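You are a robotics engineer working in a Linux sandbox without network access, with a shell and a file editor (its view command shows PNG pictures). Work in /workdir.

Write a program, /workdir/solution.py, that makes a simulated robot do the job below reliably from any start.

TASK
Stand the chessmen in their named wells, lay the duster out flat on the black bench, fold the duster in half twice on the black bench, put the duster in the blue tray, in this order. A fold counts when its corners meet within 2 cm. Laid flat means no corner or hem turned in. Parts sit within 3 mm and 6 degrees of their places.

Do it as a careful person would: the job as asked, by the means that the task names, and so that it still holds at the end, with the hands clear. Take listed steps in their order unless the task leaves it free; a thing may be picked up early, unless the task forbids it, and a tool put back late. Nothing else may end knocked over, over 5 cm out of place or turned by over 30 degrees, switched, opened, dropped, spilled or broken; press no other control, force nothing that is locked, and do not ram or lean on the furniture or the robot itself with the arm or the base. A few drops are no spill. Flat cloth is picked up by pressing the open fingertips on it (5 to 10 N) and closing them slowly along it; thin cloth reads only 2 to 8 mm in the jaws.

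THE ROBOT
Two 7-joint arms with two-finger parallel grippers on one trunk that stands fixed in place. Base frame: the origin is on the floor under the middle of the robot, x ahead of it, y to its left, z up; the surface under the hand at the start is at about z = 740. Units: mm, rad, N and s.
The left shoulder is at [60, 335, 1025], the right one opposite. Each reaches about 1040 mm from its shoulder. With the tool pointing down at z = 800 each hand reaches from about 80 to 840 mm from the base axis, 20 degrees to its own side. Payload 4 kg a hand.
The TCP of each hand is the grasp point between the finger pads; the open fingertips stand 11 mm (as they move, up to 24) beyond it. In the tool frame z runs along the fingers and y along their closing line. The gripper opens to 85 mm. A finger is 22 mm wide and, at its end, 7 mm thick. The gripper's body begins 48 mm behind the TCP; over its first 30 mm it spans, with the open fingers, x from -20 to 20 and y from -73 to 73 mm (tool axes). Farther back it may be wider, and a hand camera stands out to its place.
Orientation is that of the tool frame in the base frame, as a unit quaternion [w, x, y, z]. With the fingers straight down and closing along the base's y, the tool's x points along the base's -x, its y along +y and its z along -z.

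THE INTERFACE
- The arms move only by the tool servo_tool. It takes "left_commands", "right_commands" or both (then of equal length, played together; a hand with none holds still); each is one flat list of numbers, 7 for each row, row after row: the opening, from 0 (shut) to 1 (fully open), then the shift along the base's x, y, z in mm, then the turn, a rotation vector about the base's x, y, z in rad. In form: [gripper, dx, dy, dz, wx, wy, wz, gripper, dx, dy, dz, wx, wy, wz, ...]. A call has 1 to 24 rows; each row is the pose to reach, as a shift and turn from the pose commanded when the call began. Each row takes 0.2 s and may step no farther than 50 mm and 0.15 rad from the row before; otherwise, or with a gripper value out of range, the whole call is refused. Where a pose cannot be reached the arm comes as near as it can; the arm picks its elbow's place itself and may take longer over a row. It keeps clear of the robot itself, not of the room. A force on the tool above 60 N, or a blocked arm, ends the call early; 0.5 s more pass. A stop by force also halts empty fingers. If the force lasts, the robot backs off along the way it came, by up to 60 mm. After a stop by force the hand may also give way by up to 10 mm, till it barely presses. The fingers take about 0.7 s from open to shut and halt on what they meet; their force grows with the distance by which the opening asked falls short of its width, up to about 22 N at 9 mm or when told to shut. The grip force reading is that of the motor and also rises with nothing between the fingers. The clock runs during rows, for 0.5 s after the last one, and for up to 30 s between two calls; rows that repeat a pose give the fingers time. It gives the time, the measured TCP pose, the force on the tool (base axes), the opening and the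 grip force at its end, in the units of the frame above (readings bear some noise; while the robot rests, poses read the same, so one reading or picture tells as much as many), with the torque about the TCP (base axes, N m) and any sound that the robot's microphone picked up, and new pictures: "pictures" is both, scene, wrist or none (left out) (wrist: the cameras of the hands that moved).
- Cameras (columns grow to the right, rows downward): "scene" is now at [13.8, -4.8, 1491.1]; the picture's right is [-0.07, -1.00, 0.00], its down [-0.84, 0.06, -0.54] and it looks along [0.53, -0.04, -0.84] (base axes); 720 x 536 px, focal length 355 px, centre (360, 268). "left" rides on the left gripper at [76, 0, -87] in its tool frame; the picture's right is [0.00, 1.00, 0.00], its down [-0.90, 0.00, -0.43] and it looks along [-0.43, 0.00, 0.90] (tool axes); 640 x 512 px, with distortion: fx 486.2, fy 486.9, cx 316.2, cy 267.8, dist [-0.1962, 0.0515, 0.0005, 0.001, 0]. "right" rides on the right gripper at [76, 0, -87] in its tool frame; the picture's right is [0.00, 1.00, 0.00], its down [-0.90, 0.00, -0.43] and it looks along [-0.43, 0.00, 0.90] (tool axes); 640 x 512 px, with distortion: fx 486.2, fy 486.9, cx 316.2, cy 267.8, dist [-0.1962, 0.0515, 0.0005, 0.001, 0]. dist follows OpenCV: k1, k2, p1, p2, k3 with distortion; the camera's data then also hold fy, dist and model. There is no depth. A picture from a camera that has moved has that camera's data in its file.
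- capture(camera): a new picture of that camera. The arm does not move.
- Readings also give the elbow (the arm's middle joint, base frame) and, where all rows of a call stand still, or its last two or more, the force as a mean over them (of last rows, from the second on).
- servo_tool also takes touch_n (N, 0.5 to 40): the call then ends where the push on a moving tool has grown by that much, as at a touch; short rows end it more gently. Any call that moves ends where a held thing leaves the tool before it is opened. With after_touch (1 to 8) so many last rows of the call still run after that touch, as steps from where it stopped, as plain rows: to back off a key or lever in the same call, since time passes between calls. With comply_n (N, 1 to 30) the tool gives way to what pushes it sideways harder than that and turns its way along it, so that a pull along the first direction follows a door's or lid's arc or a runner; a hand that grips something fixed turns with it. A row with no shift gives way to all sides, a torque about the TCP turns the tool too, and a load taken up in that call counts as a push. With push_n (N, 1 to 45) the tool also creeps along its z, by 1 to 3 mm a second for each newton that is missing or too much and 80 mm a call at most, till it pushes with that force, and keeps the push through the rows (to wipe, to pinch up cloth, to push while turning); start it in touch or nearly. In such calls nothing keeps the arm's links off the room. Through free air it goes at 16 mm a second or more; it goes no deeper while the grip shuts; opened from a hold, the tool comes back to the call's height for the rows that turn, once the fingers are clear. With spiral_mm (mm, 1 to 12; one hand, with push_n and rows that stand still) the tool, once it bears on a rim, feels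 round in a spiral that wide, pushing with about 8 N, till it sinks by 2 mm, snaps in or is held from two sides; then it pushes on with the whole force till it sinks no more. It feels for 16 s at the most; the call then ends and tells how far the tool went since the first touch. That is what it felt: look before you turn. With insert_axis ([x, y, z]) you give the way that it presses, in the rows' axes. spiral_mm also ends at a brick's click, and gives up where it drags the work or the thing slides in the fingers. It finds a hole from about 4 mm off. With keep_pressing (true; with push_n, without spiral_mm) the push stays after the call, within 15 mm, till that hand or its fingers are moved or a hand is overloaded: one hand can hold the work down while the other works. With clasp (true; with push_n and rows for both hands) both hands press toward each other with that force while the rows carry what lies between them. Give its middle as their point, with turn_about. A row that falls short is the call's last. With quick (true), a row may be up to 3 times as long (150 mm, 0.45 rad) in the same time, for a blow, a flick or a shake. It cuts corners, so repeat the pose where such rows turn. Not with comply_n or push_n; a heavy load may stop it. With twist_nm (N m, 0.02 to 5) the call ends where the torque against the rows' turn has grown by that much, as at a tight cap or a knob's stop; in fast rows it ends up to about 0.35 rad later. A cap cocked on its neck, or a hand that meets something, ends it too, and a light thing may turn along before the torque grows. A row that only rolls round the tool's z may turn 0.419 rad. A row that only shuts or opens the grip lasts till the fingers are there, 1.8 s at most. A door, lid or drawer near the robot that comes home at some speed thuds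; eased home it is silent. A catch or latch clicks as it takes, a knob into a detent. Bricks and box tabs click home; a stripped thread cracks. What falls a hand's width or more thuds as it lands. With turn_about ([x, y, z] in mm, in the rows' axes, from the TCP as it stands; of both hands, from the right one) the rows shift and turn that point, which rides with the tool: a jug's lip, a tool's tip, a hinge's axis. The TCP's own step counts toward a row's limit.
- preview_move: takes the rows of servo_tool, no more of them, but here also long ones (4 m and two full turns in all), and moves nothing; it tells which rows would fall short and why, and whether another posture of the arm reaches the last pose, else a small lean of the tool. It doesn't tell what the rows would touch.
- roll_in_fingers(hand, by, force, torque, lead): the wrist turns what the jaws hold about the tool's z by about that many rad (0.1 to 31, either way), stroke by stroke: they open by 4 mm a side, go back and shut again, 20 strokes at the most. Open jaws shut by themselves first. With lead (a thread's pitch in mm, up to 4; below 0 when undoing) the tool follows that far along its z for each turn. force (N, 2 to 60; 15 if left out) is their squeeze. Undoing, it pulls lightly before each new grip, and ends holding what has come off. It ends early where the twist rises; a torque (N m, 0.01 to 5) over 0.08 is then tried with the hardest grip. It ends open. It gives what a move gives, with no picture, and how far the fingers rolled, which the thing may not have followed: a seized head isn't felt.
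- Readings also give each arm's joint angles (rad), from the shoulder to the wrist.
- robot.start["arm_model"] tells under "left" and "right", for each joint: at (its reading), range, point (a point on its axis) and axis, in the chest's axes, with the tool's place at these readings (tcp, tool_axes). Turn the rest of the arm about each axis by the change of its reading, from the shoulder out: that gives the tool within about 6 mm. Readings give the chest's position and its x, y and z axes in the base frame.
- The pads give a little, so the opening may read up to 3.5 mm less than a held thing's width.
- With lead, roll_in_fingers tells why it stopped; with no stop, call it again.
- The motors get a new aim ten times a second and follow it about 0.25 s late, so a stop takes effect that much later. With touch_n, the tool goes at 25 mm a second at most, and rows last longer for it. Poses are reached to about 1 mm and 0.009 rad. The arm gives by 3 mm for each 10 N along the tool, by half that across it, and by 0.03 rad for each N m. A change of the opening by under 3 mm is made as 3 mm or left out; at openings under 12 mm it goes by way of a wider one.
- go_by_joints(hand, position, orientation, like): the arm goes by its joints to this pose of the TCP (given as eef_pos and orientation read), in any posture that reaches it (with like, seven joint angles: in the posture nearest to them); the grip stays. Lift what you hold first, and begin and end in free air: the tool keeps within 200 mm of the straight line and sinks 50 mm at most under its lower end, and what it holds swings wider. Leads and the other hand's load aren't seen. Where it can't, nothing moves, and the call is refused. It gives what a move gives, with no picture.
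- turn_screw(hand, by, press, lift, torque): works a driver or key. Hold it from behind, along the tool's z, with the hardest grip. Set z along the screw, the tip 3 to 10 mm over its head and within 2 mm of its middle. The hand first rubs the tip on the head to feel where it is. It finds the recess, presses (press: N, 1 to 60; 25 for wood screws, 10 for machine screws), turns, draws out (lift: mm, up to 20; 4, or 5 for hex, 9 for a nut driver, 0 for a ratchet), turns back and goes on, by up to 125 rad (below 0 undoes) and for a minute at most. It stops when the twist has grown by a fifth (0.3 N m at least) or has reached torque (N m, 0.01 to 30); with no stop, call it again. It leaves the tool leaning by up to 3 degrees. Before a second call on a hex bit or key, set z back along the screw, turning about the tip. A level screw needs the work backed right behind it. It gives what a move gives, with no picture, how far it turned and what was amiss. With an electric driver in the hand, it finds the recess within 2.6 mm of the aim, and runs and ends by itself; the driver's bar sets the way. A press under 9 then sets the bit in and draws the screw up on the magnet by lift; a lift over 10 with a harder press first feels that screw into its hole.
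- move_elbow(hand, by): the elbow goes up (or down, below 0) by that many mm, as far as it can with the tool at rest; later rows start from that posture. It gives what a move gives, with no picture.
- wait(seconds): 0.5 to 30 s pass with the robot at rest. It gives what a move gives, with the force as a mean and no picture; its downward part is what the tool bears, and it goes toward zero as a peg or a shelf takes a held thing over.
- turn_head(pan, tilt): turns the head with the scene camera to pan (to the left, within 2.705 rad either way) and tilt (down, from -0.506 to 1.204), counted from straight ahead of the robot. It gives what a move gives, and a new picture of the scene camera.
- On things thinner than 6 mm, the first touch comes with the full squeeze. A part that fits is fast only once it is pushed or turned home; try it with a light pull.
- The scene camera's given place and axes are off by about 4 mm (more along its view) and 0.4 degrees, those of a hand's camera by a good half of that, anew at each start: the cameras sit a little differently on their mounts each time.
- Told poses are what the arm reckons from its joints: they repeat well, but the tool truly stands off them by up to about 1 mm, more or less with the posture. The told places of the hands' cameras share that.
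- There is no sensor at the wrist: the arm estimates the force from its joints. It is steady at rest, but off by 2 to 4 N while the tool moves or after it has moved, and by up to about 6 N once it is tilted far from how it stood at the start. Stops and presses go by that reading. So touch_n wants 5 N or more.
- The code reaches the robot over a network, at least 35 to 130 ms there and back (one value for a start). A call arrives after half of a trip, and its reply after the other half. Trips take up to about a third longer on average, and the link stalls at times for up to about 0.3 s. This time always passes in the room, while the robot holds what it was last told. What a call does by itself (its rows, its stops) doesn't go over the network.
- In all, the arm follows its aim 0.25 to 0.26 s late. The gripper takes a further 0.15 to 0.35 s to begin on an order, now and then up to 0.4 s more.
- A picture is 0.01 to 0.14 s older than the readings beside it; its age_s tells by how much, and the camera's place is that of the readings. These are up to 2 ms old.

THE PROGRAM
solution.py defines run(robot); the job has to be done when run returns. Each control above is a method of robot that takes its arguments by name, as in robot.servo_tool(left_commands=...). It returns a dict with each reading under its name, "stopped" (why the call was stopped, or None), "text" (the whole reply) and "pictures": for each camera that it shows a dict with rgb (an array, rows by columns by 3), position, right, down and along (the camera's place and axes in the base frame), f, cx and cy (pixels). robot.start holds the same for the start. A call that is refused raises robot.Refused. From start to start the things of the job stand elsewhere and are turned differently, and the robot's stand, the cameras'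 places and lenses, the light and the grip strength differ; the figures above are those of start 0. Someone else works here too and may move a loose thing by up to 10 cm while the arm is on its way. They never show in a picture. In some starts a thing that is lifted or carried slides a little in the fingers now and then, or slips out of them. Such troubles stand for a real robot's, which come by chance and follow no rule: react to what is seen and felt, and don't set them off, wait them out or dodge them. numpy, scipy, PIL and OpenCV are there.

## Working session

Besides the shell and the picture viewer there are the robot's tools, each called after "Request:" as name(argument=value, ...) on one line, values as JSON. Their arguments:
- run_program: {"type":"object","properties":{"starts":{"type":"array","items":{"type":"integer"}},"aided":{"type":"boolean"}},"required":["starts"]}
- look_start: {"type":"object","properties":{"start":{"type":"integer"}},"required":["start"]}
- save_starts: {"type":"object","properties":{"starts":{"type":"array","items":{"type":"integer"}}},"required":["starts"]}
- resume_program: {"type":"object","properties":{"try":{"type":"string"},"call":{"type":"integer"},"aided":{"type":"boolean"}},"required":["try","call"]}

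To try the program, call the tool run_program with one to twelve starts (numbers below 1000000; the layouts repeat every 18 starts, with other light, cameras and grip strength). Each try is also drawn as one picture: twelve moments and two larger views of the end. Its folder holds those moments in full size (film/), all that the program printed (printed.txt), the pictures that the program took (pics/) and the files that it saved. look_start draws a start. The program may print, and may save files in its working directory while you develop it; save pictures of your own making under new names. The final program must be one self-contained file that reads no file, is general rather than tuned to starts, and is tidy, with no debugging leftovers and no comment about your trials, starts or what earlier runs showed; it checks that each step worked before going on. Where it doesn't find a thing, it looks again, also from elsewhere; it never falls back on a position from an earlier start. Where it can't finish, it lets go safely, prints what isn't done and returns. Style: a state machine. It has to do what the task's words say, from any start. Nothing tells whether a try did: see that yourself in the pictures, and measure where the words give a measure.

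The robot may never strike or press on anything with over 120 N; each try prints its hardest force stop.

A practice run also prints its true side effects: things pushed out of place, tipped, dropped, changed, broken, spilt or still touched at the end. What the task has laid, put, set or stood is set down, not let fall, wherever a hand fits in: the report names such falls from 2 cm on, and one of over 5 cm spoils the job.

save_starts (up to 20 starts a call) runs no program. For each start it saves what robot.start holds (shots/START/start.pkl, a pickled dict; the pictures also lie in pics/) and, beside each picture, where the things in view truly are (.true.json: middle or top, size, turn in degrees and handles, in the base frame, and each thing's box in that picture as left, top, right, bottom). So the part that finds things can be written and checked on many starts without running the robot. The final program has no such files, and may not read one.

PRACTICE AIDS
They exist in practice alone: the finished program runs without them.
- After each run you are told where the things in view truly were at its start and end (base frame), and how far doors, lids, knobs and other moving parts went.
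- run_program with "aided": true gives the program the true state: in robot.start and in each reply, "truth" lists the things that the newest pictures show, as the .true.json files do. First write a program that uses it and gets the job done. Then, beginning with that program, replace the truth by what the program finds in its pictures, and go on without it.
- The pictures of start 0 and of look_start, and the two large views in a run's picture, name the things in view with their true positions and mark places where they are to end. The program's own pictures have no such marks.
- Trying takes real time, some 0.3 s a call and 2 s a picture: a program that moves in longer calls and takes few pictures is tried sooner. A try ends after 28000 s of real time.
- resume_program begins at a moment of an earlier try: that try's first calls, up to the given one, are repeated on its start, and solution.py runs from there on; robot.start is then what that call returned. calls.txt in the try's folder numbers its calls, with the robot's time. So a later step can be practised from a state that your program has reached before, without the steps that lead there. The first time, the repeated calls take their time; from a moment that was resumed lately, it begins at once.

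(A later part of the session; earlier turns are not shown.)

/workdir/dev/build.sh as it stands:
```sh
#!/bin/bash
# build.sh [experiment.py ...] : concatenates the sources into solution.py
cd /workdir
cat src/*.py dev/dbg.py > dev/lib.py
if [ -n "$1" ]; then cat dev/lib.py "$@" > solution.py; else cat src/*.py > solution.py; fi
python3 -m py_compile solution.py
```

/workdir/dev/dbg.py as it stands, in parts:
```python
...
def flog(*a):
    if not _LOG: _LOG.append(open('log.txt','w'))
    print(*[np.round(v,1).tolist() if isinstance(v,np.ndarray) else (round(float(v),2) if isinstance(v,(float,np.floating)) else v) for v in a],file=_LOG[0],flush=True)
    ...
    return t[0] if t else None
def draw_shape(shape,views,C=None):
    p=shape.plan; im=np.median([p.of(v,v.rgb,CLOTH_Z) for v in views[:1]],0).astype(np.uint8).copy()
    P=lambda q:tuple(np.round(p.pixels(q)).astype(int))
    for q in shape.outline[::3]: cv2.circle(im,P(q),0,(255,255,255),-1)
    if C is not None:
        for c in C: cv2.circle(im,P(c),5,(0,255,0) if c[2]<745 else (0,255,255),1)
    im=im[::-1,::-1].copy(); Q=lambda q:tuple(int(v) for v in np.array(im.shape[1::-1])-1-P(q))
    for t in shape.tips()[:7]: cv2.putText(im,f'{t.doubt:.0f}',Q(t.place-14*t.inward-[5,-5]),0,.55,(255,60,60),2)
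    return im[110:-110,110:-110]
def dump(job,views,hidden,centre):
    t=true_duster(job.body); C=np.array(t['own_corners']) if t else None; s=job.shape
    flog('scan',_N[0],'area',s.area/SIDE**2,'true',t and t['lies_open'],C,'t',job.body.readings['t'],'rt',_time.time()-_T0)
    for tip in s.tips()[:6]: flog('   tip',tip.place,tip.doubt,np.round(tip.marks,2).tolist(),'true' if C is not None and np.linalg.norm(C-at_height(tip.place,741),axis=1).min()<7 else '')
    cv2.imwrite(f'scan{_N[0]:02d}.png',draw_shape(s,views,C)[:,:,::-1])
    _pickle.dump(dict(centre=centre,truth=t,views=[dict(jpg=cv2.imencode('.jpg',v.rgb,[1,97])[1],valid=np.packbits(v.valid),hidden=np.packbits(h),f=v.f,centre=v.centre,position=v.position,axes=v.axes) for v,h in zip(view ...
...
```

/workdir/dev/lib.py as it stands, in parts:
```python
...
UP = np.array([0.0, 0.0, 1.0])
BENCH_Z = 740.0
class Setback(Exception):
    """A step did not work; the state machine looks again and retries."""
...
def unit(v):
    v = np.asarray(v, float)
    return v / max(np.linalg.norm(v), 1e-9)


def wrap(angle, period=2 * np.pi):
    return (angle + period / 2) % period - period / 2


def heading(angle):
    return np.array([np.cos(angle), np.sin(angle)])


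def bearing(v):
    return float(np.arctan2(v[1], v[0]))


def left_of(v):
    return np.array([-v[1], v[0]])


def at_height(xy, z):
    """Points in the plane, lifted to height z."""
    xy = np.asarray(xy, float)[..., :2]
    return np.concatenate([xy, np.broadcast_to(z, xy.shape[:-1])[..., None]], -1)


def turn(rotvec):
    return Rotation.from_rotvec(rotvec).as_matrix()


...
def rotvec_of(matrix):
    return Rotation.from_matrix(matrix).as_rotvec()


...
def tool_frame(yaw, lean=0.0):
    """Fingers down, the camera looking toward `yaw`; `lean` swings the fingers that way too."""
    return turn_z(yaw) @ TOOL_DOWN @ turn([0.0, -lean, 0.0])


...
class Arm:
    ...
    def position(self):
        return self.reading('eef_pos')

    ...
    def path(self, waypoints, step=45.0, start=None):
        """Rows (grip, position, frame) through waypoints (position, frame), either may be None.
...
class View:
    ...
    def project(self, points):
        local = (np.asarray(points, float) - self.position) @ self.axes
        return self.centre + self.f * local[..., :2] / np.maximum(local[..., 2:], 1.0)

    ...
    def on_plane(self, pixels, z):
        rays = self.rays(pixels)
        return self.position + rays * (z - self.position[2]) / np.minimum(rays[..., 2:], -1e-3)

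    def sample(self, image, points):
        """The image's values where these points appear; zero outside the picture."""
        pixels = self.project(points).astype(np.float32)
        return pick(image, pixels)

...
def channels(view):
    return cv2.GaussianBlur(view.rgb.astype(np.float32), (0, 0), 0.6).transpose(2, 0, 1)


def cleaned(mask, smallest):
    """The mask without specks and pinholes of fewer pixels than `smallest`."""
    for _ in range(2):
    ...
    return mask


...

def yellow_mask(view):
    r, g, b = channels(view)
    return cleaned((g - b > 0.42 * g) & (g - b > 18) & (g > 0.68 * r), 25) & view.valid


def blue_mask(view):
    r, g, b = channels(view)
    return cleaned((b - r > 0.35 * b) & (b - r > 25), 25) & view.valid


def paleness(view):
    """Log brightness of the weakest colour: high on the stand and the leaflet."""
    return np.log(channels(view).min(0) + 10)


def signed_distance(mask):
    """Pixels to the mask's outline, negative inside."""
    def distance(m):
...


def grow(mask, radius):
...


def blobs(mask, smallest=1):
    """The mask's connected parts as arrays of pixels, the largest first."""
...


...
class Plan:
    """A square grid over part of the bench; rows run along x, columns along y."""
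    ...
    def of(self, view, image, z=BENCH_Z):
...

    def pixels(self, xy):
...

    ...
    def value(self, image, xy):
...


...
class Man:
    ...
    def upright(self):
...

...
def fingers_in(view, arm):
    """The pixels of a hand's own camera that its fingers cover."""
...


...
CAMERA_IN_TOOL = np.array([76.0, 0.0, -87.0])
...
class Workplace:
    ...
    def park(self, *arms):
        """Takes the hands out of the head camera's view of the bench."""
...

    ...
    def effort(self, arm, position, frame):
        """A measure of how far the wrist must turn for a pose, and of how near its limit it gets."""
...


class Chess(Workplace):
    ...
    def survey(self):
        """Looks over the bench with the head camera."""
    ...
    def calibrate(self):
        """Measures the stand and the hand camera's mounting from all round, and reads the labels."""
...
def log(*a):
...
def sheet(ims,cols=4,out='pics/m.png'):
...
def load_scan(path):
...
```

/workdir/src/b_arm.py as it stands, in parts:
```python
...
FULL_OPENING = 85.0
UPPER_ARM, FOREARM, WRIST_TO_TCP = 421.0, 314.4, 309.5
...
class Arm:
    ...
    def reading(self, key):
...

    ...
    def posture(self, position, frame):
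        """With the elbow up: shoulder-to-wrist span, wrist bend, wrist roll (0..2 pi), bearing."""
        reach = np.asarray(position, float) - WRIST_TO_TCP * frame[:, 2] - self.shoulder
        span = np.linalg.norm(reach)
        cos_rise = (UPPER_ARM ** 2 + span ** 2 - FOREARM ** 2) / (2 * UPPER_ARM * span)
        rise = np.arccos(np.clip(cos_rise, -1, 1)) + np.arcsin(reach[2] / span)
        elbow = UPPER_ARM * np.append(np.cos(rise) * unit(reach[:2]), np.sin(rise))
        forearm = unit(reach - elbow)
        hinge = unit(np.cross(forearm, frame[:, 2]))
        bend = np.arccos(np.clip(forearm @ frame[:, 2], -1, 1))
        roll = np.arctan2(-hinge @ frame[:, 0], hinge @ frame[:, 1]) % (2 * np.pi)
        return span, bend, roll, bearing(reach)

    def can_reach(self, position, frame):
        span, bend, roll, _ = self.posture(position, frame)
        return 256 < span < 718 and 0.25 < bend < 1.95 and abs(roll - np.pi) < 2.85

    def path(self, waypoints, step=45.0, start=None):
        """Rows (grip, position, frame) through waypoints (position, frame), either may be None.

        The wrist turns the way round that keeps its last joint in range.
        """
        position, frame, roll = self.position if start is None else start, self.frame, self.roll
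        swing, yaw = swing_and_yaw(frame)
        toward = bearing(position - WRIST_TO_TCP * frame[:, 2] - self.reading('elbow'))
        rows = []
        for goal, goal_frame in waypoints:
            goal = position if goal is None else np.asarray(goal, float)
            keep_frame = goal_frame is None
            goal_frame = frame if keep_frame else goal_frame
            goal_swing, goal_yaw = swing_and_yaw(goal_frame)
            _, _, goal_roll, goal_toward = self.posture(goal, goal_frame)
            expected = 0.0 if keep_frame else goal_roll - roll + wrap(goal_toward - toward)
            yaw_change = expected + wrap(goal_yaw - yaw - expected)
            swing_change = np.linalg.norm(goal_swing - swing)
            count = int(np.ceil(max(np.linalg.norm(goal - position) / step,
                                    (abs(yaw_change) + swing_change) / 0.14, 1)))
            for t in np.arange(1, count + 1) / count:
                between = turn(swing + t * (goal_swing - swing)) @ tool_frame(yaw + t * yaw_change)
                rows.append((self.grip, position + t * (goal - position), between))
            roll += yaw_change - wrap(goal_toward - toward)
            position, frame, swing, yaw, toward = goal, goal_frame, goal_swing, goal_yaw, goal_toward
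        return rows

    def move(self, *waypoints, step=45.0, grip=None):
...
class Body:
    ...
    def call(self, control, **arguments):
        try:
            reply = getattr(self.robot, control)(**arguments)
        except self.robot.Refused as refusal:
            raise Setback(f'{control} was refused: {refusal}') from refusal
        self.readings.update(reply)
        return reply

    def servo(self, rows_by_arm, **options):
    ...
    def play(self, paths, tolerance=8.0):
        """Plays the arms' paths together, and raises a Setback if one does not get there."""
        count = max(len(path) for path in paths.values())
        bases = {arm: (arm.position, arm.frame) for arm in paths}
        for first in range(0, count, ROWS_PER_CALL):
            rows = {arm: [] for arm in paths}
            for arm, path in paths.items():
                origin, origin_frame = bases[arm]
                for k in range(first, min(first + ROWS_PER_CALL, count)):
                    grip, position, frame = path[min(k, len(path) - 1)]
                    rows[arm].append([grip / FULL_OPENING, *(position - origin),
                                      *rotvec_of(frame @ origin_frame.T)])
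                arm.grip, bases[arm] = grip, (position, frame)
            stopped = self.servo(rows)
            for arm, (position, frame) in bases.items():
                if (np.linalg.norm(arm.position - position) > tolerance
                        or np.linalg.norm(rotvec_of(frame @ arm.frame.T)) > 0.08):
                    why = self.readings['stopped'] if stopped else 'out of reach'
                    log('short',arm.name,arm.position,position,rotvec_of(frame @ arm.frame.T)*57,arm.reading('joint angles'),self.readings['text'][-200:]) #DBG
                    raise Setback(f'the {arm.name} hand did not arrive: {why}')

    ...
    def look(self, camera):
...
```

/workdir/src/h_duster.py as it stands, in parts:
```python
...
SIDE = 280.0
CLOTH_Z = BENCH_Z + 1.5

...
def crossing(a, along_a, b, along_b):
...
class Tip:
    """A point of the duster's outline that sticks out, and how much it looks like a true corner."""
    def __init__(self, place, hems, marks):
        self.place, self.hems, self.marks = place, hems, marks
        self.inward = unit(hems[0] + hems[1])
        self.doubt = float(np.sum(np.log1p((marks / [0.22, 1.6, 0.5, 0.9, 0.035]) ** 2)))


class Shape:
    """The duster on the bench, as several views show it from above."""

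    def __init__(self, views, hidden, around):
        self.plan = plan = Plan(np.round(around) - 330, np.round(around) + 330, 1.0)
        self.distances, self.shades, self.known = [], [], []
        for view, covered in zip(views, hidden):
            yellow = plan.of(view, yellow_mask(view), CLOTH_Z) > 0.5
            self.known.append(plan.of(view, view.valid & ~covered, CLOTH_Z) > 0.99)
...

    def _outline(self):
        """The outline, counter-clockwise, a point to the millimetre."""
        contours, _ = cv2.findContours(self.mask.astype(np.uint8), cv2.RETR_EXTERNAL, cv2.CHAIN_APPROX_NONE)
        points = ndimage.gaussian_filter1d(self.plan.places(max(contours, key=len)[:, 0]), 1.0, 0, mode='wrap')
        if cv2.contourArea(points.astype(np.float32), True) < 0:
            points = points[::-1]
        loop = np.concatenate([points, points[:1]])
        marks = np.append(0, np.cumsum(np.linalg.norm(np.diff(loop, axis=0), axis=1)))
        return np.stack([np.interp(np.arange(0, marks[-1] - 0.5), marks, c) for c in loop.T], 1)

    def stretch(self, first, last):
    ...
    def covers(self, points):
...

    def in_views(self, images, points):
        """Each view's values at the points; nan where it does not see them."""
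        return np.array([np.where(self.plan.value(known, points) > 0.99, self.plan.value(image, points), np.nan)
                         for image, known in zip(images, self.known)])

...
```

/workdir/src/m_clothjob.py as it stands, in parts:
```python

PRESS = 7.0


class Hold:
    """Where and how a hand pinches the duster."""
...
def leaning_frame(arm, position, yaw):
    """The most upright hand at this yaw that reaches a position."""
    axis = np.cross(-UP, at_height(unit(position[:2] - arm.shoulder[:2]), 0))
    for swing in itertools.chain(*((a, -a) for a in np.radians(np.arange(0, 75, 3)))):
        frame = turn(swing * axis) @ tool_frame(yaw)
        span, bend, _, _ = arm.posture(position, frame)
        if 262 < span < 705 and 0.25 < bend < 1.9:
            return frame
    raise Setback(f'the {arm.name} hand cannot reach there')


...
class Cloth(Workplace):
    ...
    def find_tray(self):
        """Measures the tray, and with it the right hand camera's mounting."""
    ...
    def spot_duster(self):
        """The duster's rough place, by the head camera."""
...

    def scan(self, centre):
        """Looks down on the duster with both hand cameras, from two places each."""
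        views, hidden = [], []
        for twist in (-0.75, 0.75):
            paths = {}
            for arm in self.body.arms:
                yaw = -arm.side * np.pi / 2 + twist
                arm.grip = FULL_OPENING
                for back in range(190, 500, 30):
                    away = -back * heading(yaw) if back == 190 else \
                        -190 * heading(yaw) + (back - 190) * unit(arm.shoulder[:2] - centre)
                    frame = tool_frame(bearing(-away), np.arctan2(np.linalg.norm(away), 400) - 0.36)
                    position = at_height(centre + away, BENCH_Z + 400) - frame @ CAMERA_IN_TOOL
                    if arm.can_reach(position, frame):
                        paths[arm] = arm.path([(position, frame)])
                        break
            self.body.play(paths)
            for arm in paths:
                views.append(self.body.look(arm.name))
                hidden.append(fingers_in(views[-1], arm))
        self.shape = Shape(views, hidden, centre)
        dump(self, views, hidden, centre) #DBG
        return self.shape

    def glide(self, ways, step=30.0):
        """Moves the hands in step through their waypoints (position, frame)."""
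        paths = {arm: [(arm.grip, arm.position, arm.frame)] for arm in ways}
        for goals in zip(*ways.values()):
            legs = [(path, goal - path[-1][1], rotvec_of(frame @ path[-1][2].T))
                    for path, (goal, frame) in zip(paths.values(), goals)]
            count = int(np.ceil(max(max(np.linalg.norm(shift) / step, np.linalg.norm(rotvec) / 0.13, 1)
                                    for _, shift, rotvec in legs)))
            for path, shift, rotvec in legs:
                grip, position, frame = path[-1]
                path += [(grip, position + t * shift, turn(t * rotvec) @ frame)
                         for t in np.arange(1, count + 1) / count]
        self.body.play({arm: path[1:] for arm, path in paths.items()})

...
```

```bash
cd /workdir; cat > /tmp/t1.py <<'E'
import sys; sys.path.insert(0,'dev')
from lib import *
ims=[]
for p in ('runs/020_start14/scan00.pkl','runs/020_start2/scan02.pkl'):
    views,hidden,c,t=load_scan(p)
    for v in views:
        im=v.rgb.copy(); m=yellow_mask(v); cs,_=cv2.findContours(m.astype(np.uint8),cv2.RETR_LIST,cv2.CHAIN_APPROX_NONE); cv2.drawContours(im,cs,-1,(255,0,0),1)
        q=v.project(at_height(c,740)).astype(int); im=cv2.copyMakeBorder(im,300,300,300,300,0)[q[1]+300-220:q[1]+300+220,q[0]+300-220:q[0]+300+220]
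        ims.append(im); print(v.position.round())
sheet(ims,4)
E
python3 /tmp/t1.py
```

```text
[ 570.  238. 1137.]
[ 309.  244. 1137.]
[ 569.  -42. 1139.]
[ 584.  137. 1135.]
[ 166. -274. 1138.]
[ 170.  269. 1137.]
[ 588. -142. 1139.]
```

View /workdir/pics/m.png

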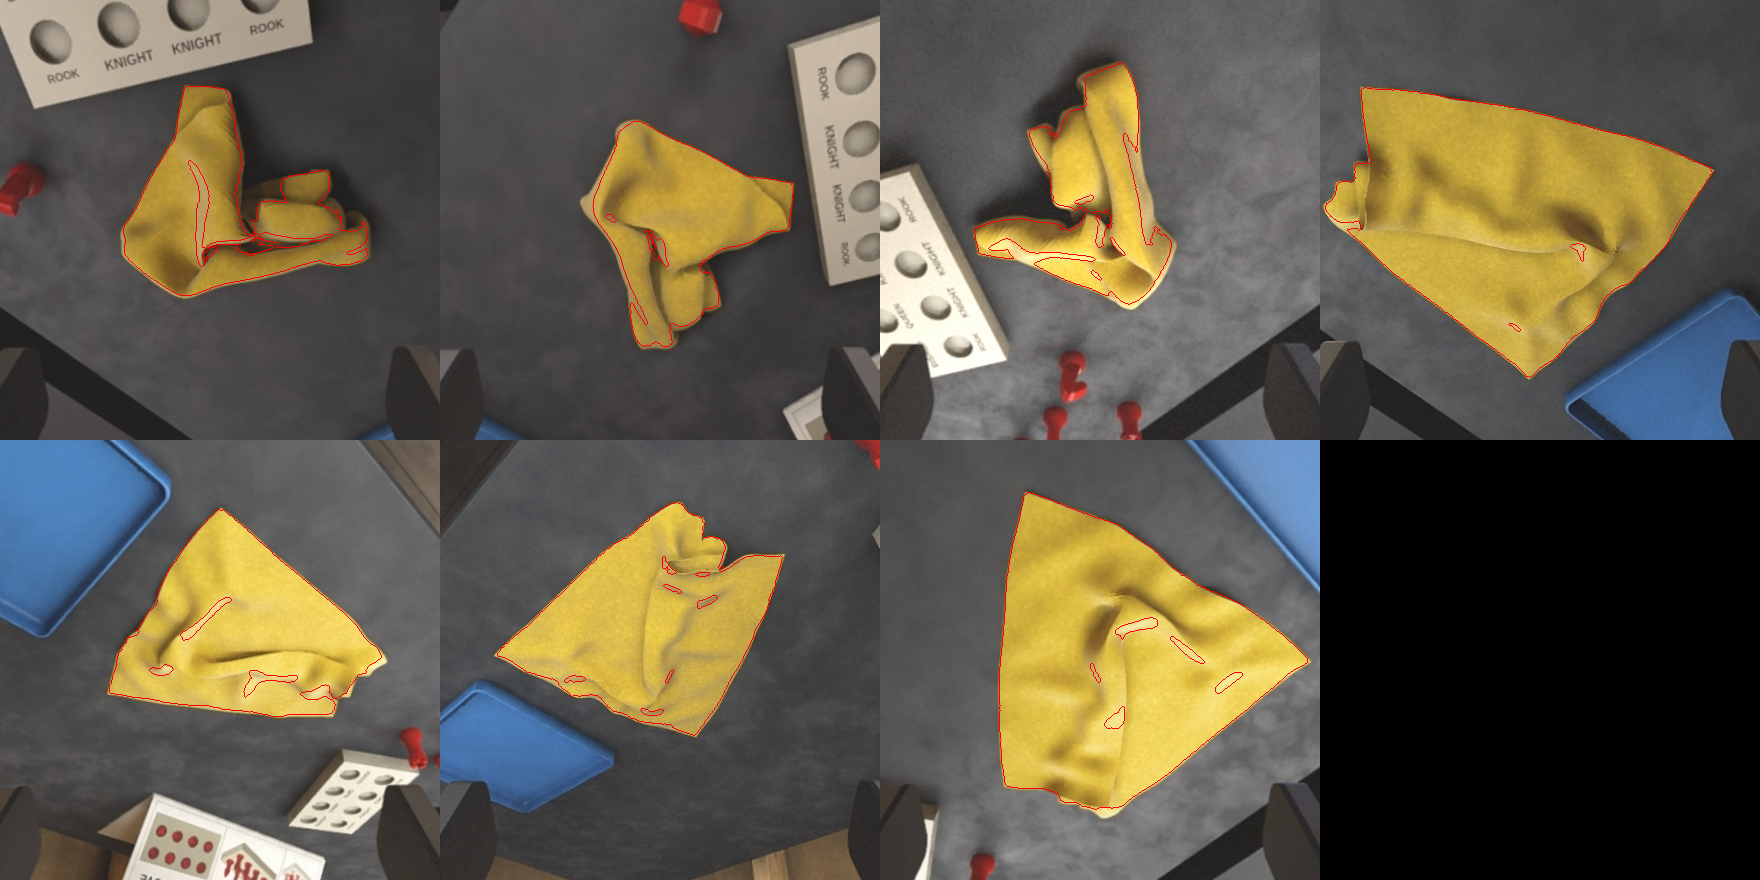

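```bash
cd /workdir; python3 - <<'E'
import re
s=open('src/d_colour.py').read()
old=s[s.index('def yellow_mask'):s.index('def blue_mask')]
new='''def yellow_mask(view):
    r, g, b = channels(view)
    excess = g - b
    core = cleaned((excess > 0.42 * g) & (excess > 18) & (g > 0.68 * r), 25)
    plateau = cv2.dilate(excess, np.ones((5, 5)))
    faint = (excess > 0.2 * g + 3) & (g > 0.62 * r) & (excess > 0.5 * plateau)
    near = ndimage.distance_transform_edt(~core) < 14
    mask = ndimage.binary_propagation(core, mask=core | (faint & near))
    mask &= (excess > 0.5 * plateau) | ndimage.binary_erosion(ndimage.binary_fill_holes(mask), iterations=3)
    holes = ndimage.binary_fill_holes(mask)
    return (mask | holes & ~grow(cleaned(holes & (excess < 0.1 * g), 150), 2)) & view.valid


'''
open('src/d_colour.py','w').write(s.replace(old,new))
E
dev/build.sh; cat > /tmp/t2.py <<'E'
import sys; sys.path.insert(0,'dev')
from lib import *
import time
def relief(views,hidden,centre):
    plan=Plan(np.round(centre)-220,np.round(centre)+220,1.0)
    zs=np.concatenate([np.arange(0,12,1.),np.arange(12,60,1.5)])
    tex=[];masks=[]
    for v,h in zip(views,hidden):
        m=yellow_mask(v); c=np.log(v.rgb[...,:2].astype(np.float32).mean(2)+10)
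        mf=ndimage.binary_erosion(m).astype(np.float32)
        def nb(s): return cv2.GaussianBlur(c*mf,(0,0),s)/np.maximum(cv2.GaussianBlur(mf,(0,0),s),1e-3)
        t=(nb(0.9)-nb(3.0))*mf
        t=t/np.sqrt(cv2.GaussianBlur(t*t,(0,0),4)+1e-5)
        tex.append(t); masks.append((m|h|~v.valid).astype(np.float32))
    vol=[]
    for z in zs:
        P=at_height(plan.points,BENCH_Z+z); px=[v.project(P).astype(np.float32) for v in views]
        T=np.array([cv2.remap(t,p,None,cv2.INTER_LINEAR) for t,p in zip(tex,px)])
        M=np.array([cv2.remap(t,p,None,cv2.INTER_LINEAR,borderValue=1) for t,p in zip(masks,px)]).min(0)
        n=len(T); s=(T.sum(0)**2-(T**2).sum(0))/(n*(n-1))
        vol.append(cv2.GaussianBlur(s*M,(0,0),4)*(M>.5)-(M<=.5))
    vol=np.array(vol); return plan,zs[vol.argmax(0)],vol.max(0)
ims=[];hs=[];cs=[]
for p in ('runs/020_start2/scan00.pkl','runs/020_start2/scan01.pkl','runs/020_start2/scan02.pkl','runs/020_start2/scan03.pkl'):
    views,hidden,c,t=load_scan(p); t0=time.time()
    plan,h,conf=relief(views,hidden,c); print(time.time()-t0,np.median(conf[conf>-.5]))
    ims.append(plan.of(views[0],views[0].rgb,742).astype(np.uint8)[::-1,::-1])
    col=cv2.applyColorMap(np.clip(np.sqrt(h/50)*255,0,255).astype(np.uint8),cv2.COLORMAP_TURBO)[...,::-1]*(conf>-.5)[...,None]
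    hs.append(col[::-1,::-1].astype(np.uint8)); cs.append(np.repeat(np.clip(conf*300,0,255).astype(np.uint8)[::-1,::-1,None],3,2))
sheet(ims+hs+cs,4)
E
python3 /tmp/t2.py
```

```text
2.2103171348571777 0.27815205
2.103675603866577 0.3323256
2.3674123287200928 0.36921826
2.228860378265381 0.33794543
```

View /workdir/pics/m.png

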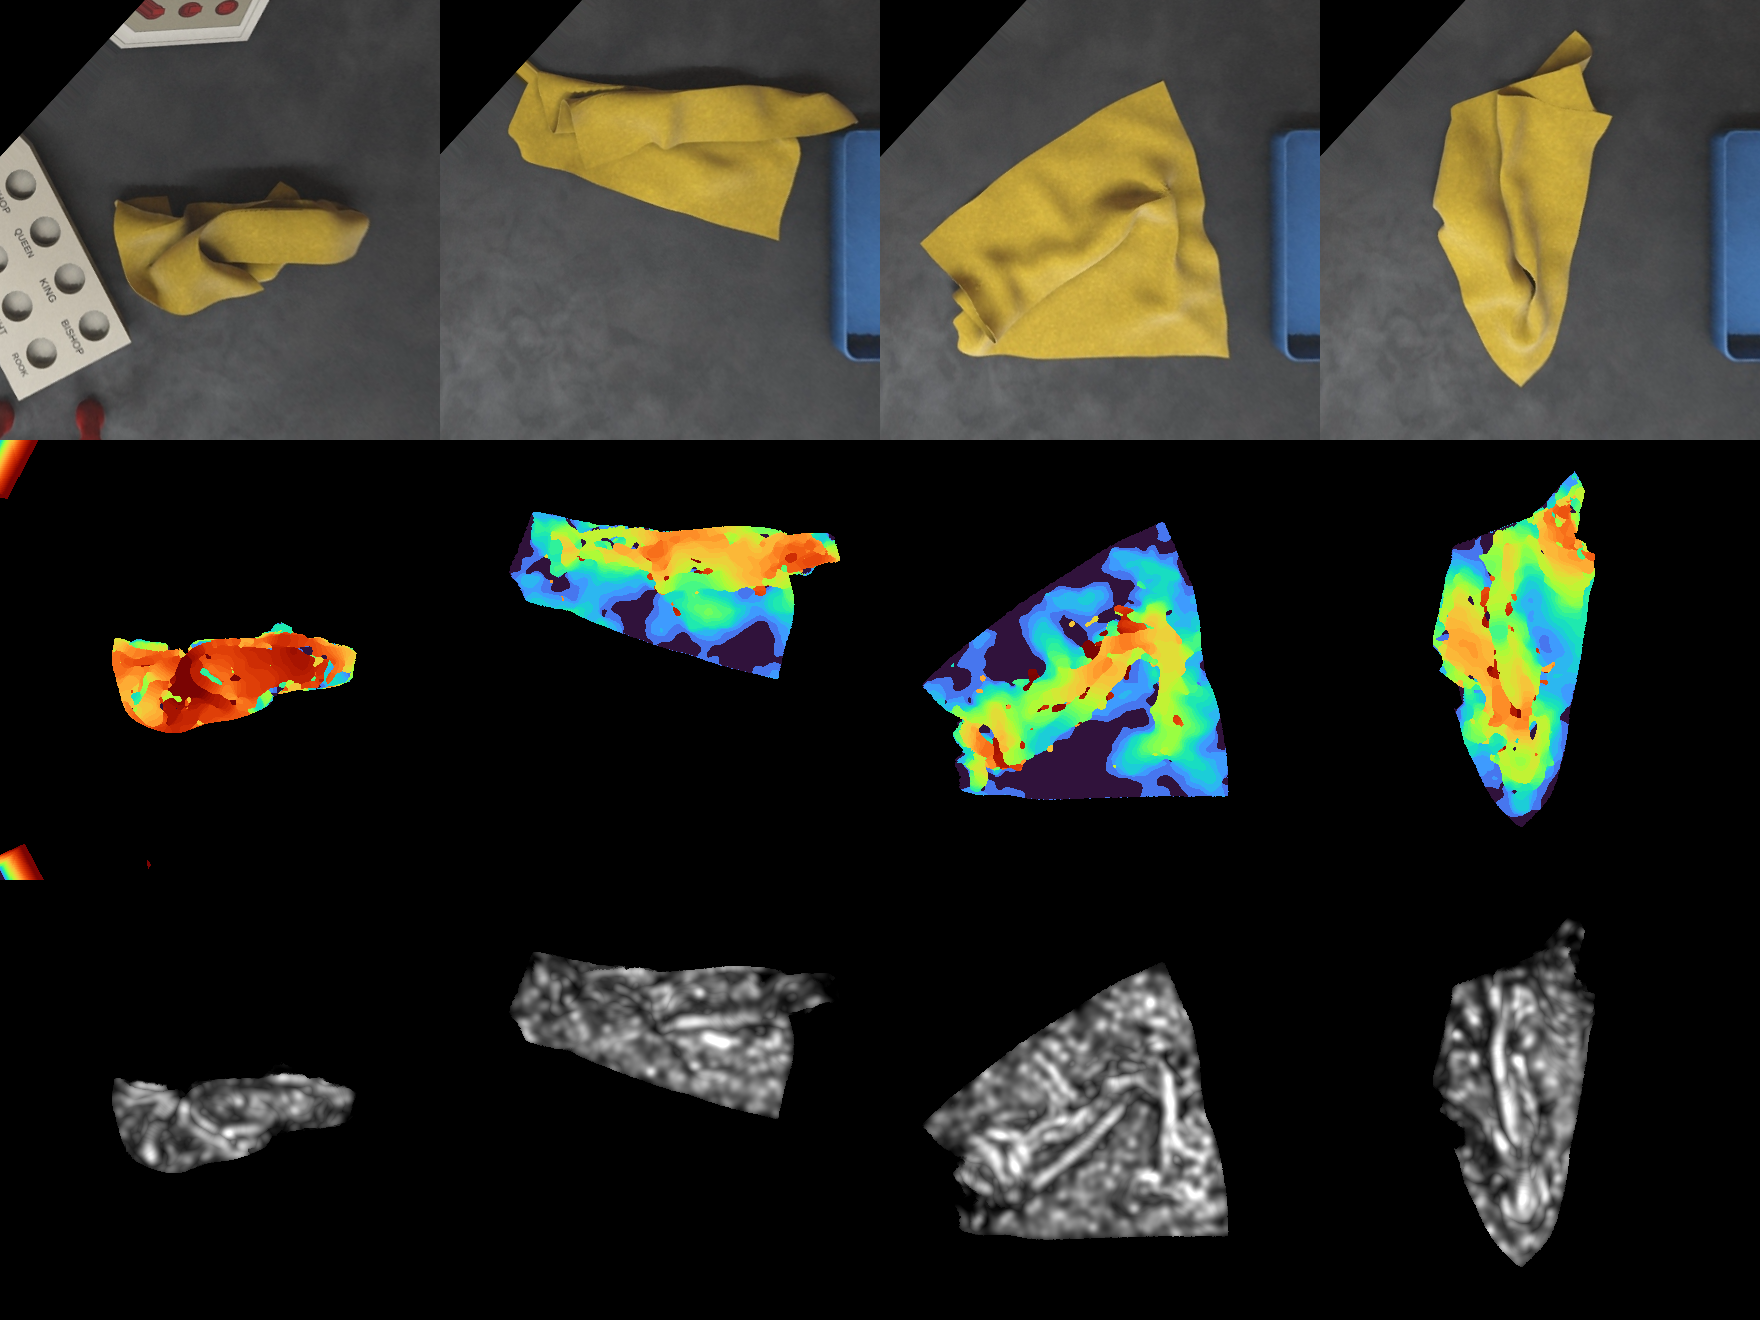

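```bash
cd /workdir; cat > /tmp/t3.py <<'E'
import sys; sys.path.insert(0,'dev')
from lib import *
def texs(views):
    tex=[]
    for v in views:
        m=yellow_mask(v); c=np.log(v.rgb[...,:2].astype(np.float32).mean(2)+10)
        mf=ndimage.binary_erosion(m).astype(np.float32)
        def nb(s): return cv2.GaussianBlur(c*mf,(0,0),s)/np.maximum(cv2.GaussianBlur(mf,(0,0),s),1e-3)
        t=(nb(0.7)-nb(2.5))*mf
        tex.append(t/np.sqrt(cv2.GaussianBlur(t*t,(0,0),4)+1e-5))
    return tex
for p,spots in (('runs/020_start2/scan02.pkl',[(350,30),(440,100)]),('runs/020_start2/scan01.pkl',[(470,-85)])):
    views,hidden,c,t=load_scan(p); tex=texs(views)
    for s in spots:
        G=Plan(np.array(s)-20,np.array(s)+20,1.).points
        for i,j in itertools.combinations(range(4),2):
            e=left_of(unit(views[i].position[:2]-views[j].position[:2]))
            best=max((float(np.mean(views[i].sample(tex[i],at_height(G,740+z))*views[j].sample(tex[j],at_height(G+d*e,740+z)))),z,d) for z in np.arange(-4,5,.25) for d in np.arange(-3,3.1,.25))
            print(s,i,j,np.round(best,2),end=' | ')
        print()
E
python3 /tmp/t3.py
```

```text
(350, 30) 0 1 [ 0.56 -1.    0.  ] | (350, 30) 0 2 [0.6  0.75 0.25] | (350, 30) 0 3 [ 0.57 -2.25  0.25] | (350, 30) 1 2 [ 0.57 -0.75  1.75] | (350, 30) 1 3 [ 0.57 -0.5   0.75] | (350, 30) 2 3 [ 0.59 -0.25  2.  ] | 
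(440, 100) 0 1 [ 0.27 -0.5  -0.25] | (440, 100) 0 2 [0.26 1.25 0.25] | (440, 100) 0 3 [ 0.53 -1.25  0.75] | (440, 100) 1 2 [ 0.54 -0.5   2.75] | (440, 100) 1 3 [0.33 0.75 0.25] | (440, 100) 2 3 [0.21 0.5  2.25] | 
(470, -85) 0 1 [ 0.47 -0.75  0.25] | (470, -85) 0 2 [ 0.52  1.   -0.5 ] | (470, -85) 0 3 [ 0.52 -1.5   0.25] | (470, -85) 1 2 [0.46 0.25 1.75] | (470, -85) 1 3 [ 0.47 -0.25  0.5 ] | (470, -85) 2 3 [0.45 0.5  1.  ] | 
```

```bash
cd /workdir; python3 - <<'E'
s=open('src/b_arm.py').read()
s=s.replace('''        """With the elbow up: shoulder-to-wrist span, wrist bend, wrist roll (0..2 pi), bearing."""''','''        """With the elbow up: shoulder-to-wrist span, wrist bend, wrist roll (0..2 pi), and the
        upper arm's bearing and rise."""''')
s=s.replace("        return span, bend, roll, bearing(reach)\n","        return span, bend, roll, bearing(reach), rise\n")
s=s.replace('''        span, bend, roll, _ = self.posture(position, frame)
        return 256 < span < 718 and 0.25 < bend < 1.95 and abs(roll - np.pi) < 2.85
''','''        span, bend, roll, _, _ = self.posture(position, frame)
        return 256 < span < 718 and 0.25 < bend < 1.95 and abs(roll - np.pi) < 2.85

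    def strain(self, position, frame):
        """Zero for an easy pose, one at the limit of a joint or with the upper arm upright."""
        span, bend, roll, _, rise = self.posture(position, frame)
        return max(0, (span - 640) / 75, (330 - span) / 70, (bend - 1.6) / 0.35, (0.6 - bend) / 0.35,
                   (abs(roll - np.pi) - 1.9) / 0.8, (rise - 1.25) / 0.35)

    def straighten(self):
        """Brings the elbow back up if the arm has wound itself into an odd posture."""
        joints = self.reading('joint angles')
        span, bend, roll, toward, rise = self.posture(self.position, self.frame)
        if max(abs(joints[0] + self.side * toward), abs(joints[2]), abs(joints[4])) > 1.3:
            elbow = np.arccos(np.clip((span ** 2 - UPPER_ARM ** 2 - FOREARM ** 2) / (2 * UPPER_ARM * FOREARM), -1, 1))
            like = [-self.side * toward, np.pi / 2 - rise, 0, elbow, 0, bend, self.side * (np.pi - roll)]
            flog('straighten',self.name,joints,np.array(like)) #DBG
            self.body.call('go_by_joints', hand=self.name, position=self.position.tolist(),
                           orientation=self.reading('orientation').tolist(), like=[float(q) for q in like])
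''')
s=s.replace("_, _, goal_roll, goal_toward = self.posture(goal, goal_frame)","_, _, goal_roll, goal_toward, _ = self.posture(goal, goal_frame)")
s=s.replace("log('short',arm.name,arm.position,position,rotvec_of(frame @ arm.frame.T)*57,arm.reading('joint angles'),self.readings['text'][-200:]) #DBG","flog('short',arm.name,arm.position,position,rotvec_of(frame @ arm.frame.T)*57,arm.reading('joint angles'),self.readings['stopped']) #DBG")
s=s.replace("        self.readings.update(reply)\n","        self.readings.update(reply)\n        trace(self,control,arguments) #DBG\n")
open('src/b_arm.py','w').write(s)
s=open('src/m_clothjob.py').read()
s=s.replace("span, bend, _, _ = arm.posture(position, frame)","span, bend, *_ = arm.posture(position, frame)")
a=s.index("    def scan(self, centre):"); b=s.index("    def glide(")
s=s[:a]+'''    def stand_by(self, arm):
        """The pose where a hand waits, clear of the duster and of the other hand's view."""
        position = np.array([450.0, -70.0 + 450.0 * arm.side, 1000.0])
        return position, tool_frame(bearing(arm.shoulder - position), -0.2)

    def scan(self, centre):
        """Looks down on the duster from four places with a hand camera."""
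        options = []
        for arm, yaw in itertools.product(self.body.arms, np.arange(24) * np.pi / 12):
            poses = []
            for corner in range(4):
                aside = at_height(SCAN_RADIUS * heading(yaw + np.pi / 4 + corner * np.pi / 2), 0)
                frame = turn(np.cross(UP, aside) / SCAN_HEIGHT) @ tool_frame(yaw, -CAMERA_TILT)
                poses.append((at_height(centre, BENCH_Z + SCAN_HEIGHT) + aside - frame @ CAMERA_IN_TOOL, frame))
            cost = max(arm.strain(*pose) for pose in poses) + 0.05 * self.effort(arm, *poses[0])
            options.append((cost + 10 * (arm.name not in self.body.mount_errors), arm, poses))
        cost, arm, poses = min(options, key=lambda option: option[0])
        other = self.left if arm is self.right else self.right
        flog('scan by',arm.name,cost) #DBG
        arm.grip = FULL_OPENING
        self.body.play({arm: arm.path(poses[:1]), other: other.path([self.stand_by(other)])})
        other.straighten()
        views, hidden = [], []
        for pose in poses:
            if views:
                arm.move(pose)
            views.append(self.body.look(arm.name))
            hidden.append(fingers_in(views[-1], arm))
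        arm.straighten()
        self.shape = Shape(views, hidden, centre)
        dump(self, views, hidden, centre) #DBG
        return self.shape

'''+s[b:]
s=s.replace("PRESS = 7.0\n","PRESS = 7.0\nSCAN_HEIGHT, SCAN_RADIUS = 420.0, 95.0\nCAMERA_TILT = 0.445\n")
open('src/m_clothjob.py','w').write(s)

s=open('src/h_duster.py').read()
a=s.index("class Shape:"); b=s.index("    def _outline(")
s=s[:a]+'''def weave(view, yellow):
    """The cloth's fine texture, free of shading and of even contrast."""
    inside = ndimage.binary_erosion(yellow).astype(np.float32)
    shade = np.log(view.rgb[..., :2].mean(2, dtype=np.float32) + 10) * inside

    def smoothed(sigma):
        return cv2.GaussianBlur(shade, (0, 0), sigma) / (cv2.GaussianBlur(inside, (0, 0), sigma) + 1e-4)

    texture = (smoothed(0.8) - smoothed(2.8)) * inside
    return texture / np.sqrt(cv2.GaussianBlur(texture ** 2, (0, 0), 3.5) + 1e-5)


class Shape:
    """The duster on the bench, from several views: its outline and its height everywhere."""

    def __init__(self, views, hidden, around):
        masks = [yellow_mask(view) for view in views]
        found = blobs(masks[0], 1500)
        if not found:
            raise Setback('the duster is not to be seen')
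        places = np.concatenate([view.on_plane(np.argwhere(mask)[::20, ::-1], CLOTH_Z)[:, :2]
                                 for view, mask in zip(views, masks)])
        places = places[np.abs(places - around).max(1) < 330]
        self.plan = plan = Plan(np.round(places.min(0)) - 25, np.round(places.max(0)) + 25, 1.0)
        layers = [np.dstack([weave(view, mask), signed_distance(mask | covered | ~view.valid),
                             view.valid & ~covered]).astype(np.float32)
                  for view, mask, covered in zip(views, masks, hidden)]
        levels = np.cumsum(np.linspace(1.2, 2.6, 42)) - 5.2
        matches, inside = [], np.zeros(plan.shape, bool)
        for level in levels:
            texture, distance, known = np.moveaxis([plan.of(view, layer, CLOTH_Z + level)
                                                    for view, layer in zip(views, layers)], 3, 0)
            count = known.sum(0)
            solid = (distance.max(0) <= 0) & (count > 1.5)
            match = solid * (texture.sum(0) ** 2 - (texture ** 2).sum(0)) / np.maximum(count * (count - 1), 6)
            weight = cv2.GaussianBlur(solid.astype(np.float32), (0, 0), 3.5) + 0.15
            match = (cv2.GaussianBlur(match, (0, 0), 3.5) + 0.4 * cv2.GaussianBlur(match, (0, 0), 9)) / weight
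            matches.append(np.where(distance.max(0) < 1.5, match, -1))
            inside |= solid & (level > -1)
        found = blobs(inside, 2000)
        if not found:
            raise Setback('the duster is not to be seen')
        self.mask = np.zeros(plan.shape, bool)
        self.mask[found[0][:, 1], found[0][:, 0]] = True
        self.mask = ndimage.binary_fill_holes(self.mask)
        self.whole = not (grow(self.mask, 3) & (sum(plan.of(v, layer[..., 2]) for v, layer in zip(views, layers)) < 1.5)).any()
        self.area, self.centre = float(self.mask.sum()), plan.places(found[0].mean(0))
        self.outline = self._outline()
        self.height = self._height(np.array(matches), levels)

    def _height(self, matches, levels):
        """The best matching level in each cell, counted from where the cloth lies lowest."""
        best = np.clip(matches.argmax(0), 1, len(levels) - 2)
        before, top, after = (np.take_along_axis(matches, best[None] + k, 0)[0] for k in (-1, 0, 1))
        between = np.clip(0.5 * (before - after) / np.minimum(before + after - 2 * top, -1e-6), -0.5, 0.5)
        height = cv2.medianBlur(np.interp(best + between, np.arange(len(levels)), levels).astype(np.float32), 5)
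        core = ndimage.binary_erosion(self.mask, iterations=3)
        height = height[tuple(ndimage.distance_transform_edt(~core, return_distances=False, return_indices=True))]
        low = height[core & (height < 2.0)]
        self.floor = float(np.percentile(low, 35)) if len(low) > 1500 else 0.0
        return height - self.floor

'''+s[b:]
a=s.index("    def in_views(")
s=s[:a]+'''    def height_at(self, points):
        return self.plan.value(self.height, points)

    def tips(self):
        before = self.outline - np.roll(self.outline, 14, 0)
        after = np.roll(self.outline, -14, 0) - self.outline
        bend = wrap(np.arctan2(*after.T[::-1]) - np.arctan2(*before.T[::-1]))
        peaks = (bend == ndimage.maximum_filter1d(bend, 25, mode='wrap')) & (bend > 0.6)
        return sorted((self._tip(k) for k in np.flatnonzero(peaks)), key=lambda tip: tip.doubt)

    def _tip(self, k):
        sides = self.stretch(k - 30, k - 3)[::-1], self.stretch(k + 4, k + 31)
        (a, along_a, scatter_a), (b, along_b, scatter_b) = map(fit_line, sides)
        angle = np.arccos(np.clip(along_a @ along_b, -1, 1))
        rounding = np.linalg.norm(self.stretch(k - 4, k + 5) - crossing(a, along_a, b, along_b), axis=1).min()
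        steps = Plan((4, 4), (36, 36), 2).points.reshape(-1, 2)
        heights = self.height_at(self.outline[k] + steps[steps.sum(1) < 52] @ [along_a, along_b])
        marks = [angle - np.pi / 2, max(rounding - 1.5, 0), max(scatter_a, scatter_b),
                 max(np.median(heights), 0), np.subtract(*np.percentile(heights, [90, 10]))]
        return Tip(self.outline[k], (along_a, along_b), np.array(marks))
'''
s=s.replace("[0.22, 1.6, 0.5, 0.9, 0.035]","[0.22, 1.6, 0.6, 2.5, 4.0]").replace("CLOTH_Z = BENCH_Z + 1.5","CLOTH_Z = BENCH_Z + 1.0")
open('src/h_duster.py','w').write(s)

s=open('dev/dbg.py').read()
a=s.index("def draw_shape("); b=s.index("def dump(")
s=s[:a]+'''_TR=[]
def trace(body,control,arguments):
    if not _TR: _TR.append(open('trace.txt','w')); _TR.append(0)
    _TR[1]+=1; r=body.readings; f=lambda k,n=0:' '.join(f'{v:.{n}f}' for v in np.atleast_1d(r.get(k,0)))
    print(_TR[1],f"{r['t']:.1f}",control[:7],*[f'{k}={v}' for k,v in arguments.items() if 'comm' not in k and np.isscalar(v)],*[f"|{a[0]} {f(a+'_eef_pos',1)} F {f(a+'_contact_force',1)} o {f(a+'_opening',1)} q {f(a+'_joint angles',1)}" for a in ('left','right')],(r.get('stopped') or '')[:70],file=_TR[0],flush=True)
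def draw_shape(shape,views,C=None,marks=(),half=220):
    p=Plan(shape.centre-half,shape.centre+half+.5,1.); H=shape.plan.value(shape.height,p.points); M=shape.covers(p.points)
    v=views[0]; im=v.sample(v.rgb,at_height(p.points,CLOTH_Z+ndimage.gaussian_filter(H,3)*M)).astype(np.uint8)
    col=cv2.applyColorMap(np.clip(np.sqrt((np.maximum(H,-1)+1)/45)*255,0,255).astype(np.uint8),cv2.COLORMAP_TURBO)[...,::-1]*M[...,None]
    out=[]
    for k,im in enumerate((im,col)):
        im=im[::-1,::-1].astype(np.uint8).copy(); Q=lambda q:tuple(int(v) for v in np.array(im.shape[1::-1])-1-np.round(p.pixels(q)))
        if C is not None:
            for c in C: cv2.circle(im,Q(c),5,(0,255,0) if c[2]<745 else (255,255,255),1)
        if k:
            for t in shape.tips()[:6]: cv2.putText(im,f'{t.doubt:.0f}',Q(t.place-14*t.inward-[5,-5]),0,.55,(255,255,255),2)
        else: cv2.putText(im,f'c {shape.centre[0]:.0f},{shape.centre[1]:.0f} a{shape.area/SIDE**2:.2f}',(4,2*half-6),0,.5,(255,255,255),1)
        out.append(im[:2*half,:2*half])
    return np.vstack(out)
'''+s[b:]
s=s.replace("'true',t and t['lies_open'],C,","'floor',s.floor,'true',t and t['lies_open'],C,")
open('dev/dbg.py','w').write(s)
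E
cat > dev/e.py <<'E'
class Both(Cloth,Chess): pass
def setup(robot):
    job=Both(robot); b=job.body; L,R=b.arms
    job.survey(); job.spots=[]; job.calibrate(); job.park(L); job.find_tray()
    return job,b,L,R
def run(robot):
    job,b,L,R=setup(robot)
    print(b.mount_errors, job.tray.pose, job.stand.pose)
    job.park(R); c=job.spot_duster(); s=job.scan(c)
E
dev/build.sh dev/e.py; tail -3 runs/018_start7/calls.txt
```

```text
66 157.4 s servo_tool
67 160.2 s servo_tool
68 161.3 s turn_head
```

Request:
resume_program(try="018_start7", call=90, aided=true)

```text
refused: call: 1 to 68 in that try
```

Request:
resume_program(try="018_start7", call=68, aided=true)

```text
start 7: the program ran to its end; ended at 226 s after 34 calls; force stops 0; side effects: none; picture: runs/021_start7/film.png
truly, at the start (base frame, mm): cream show stand middle [552.0, 364.0, 752.0], turned -156.0 degrees; red bishop middle [311.0, 402.0, 771.0], turned 77.0 degrees; red queen middle [526.0, 179.0, 779.0], turned 151.0 degrees; red king middle [375.0, 319.0, 786.0], turned 57.0 degrees; red bishop middle [324.0, 131.0, 771.0], turned 97.0 degrees; red rook middle [376.0, 421.0, 766.0], turned 127.0 degrees; red knight middle [421.0, 92.0, 769.0], turned 98.0 degrees; red knight middle [590.0, 197.0, 769.0], turned 94.0 degrees; red rook middle [385.0, 155.0, 766.0], turned 93.0 degrees; duster middle [537.0, -66.0, 763.0], its own corners [[577.0, -82.0, 747.0], [545.0, -154.0, 741.0], [491.0, -85.0, 741.0], [558.0, 34.0, 741.0]], 19% lying open; black bench top [660.0, -70.0, 740.0], turned -90.0 degrees; tray top [490.0, -430.0, 744.0], turned -90.0 degrees; leaflet middle [839.0, 207.0, 873.0], turned -76.0 degrees
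truly, at the end (base frame, mm): cream show stand middle [552.0, 364.0, 752.0], turned -156.0 degrees; red bishop middle [311.0, 402.0, 771.0], turned 77.0 degrees; red queen middle [526.0, 179.0, 779.0], turned 151.0 degrees; red king middle [375.0, 319.0, 786.0], turned 57.0 degrees; red bishop middle [324.0, 131.0, 771.0], turned 97.0 degrees; red rook middle [376.0, 421.0, 766.0], turned 127.0 degrees; red knight middle [421.0, 92.0, 769.0], turned 98.0 degrees; red knight middle [590.0, 197.0, 769.0], turned 94.0 degrees; red rook middle [385.0, 155.0, 766.0], turned 93.0 degrees; duster middle [446.0, -119.0, 743.0], its own corners [[347.0, -266.0, 741.0], [546.0, -227.0, 741.0], [575.0, 26.0, 752.0], [380.0, -4.0, 745.0]], 77% lying open; black bench top [660.0, -70.0, 740.0], turned -90.0 degrees; tray top [490.0, -430.0, 744.0], turned -90.0 degrees; blue tray middle [490.0, -430.0, 751.0], turned -90.0 degrees
{'left': array([ 6.36131165e-01, -1.31462270e+00, -2.75211516e+00,  2.77948825e-03,
        2.96253939e-03,  2.42546088e-03]), 'right': array([-1.05742288e+00,  8.13767435e-01, -4.10389963e+00, -4.06463963e-03,
        1.47131569e-03, -1.00045818e-03])} [ 4.89166605e+02 -4.31225490e+02 -1.56188622e-03] [551.84557807 364.05101085   3.56883346]
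```

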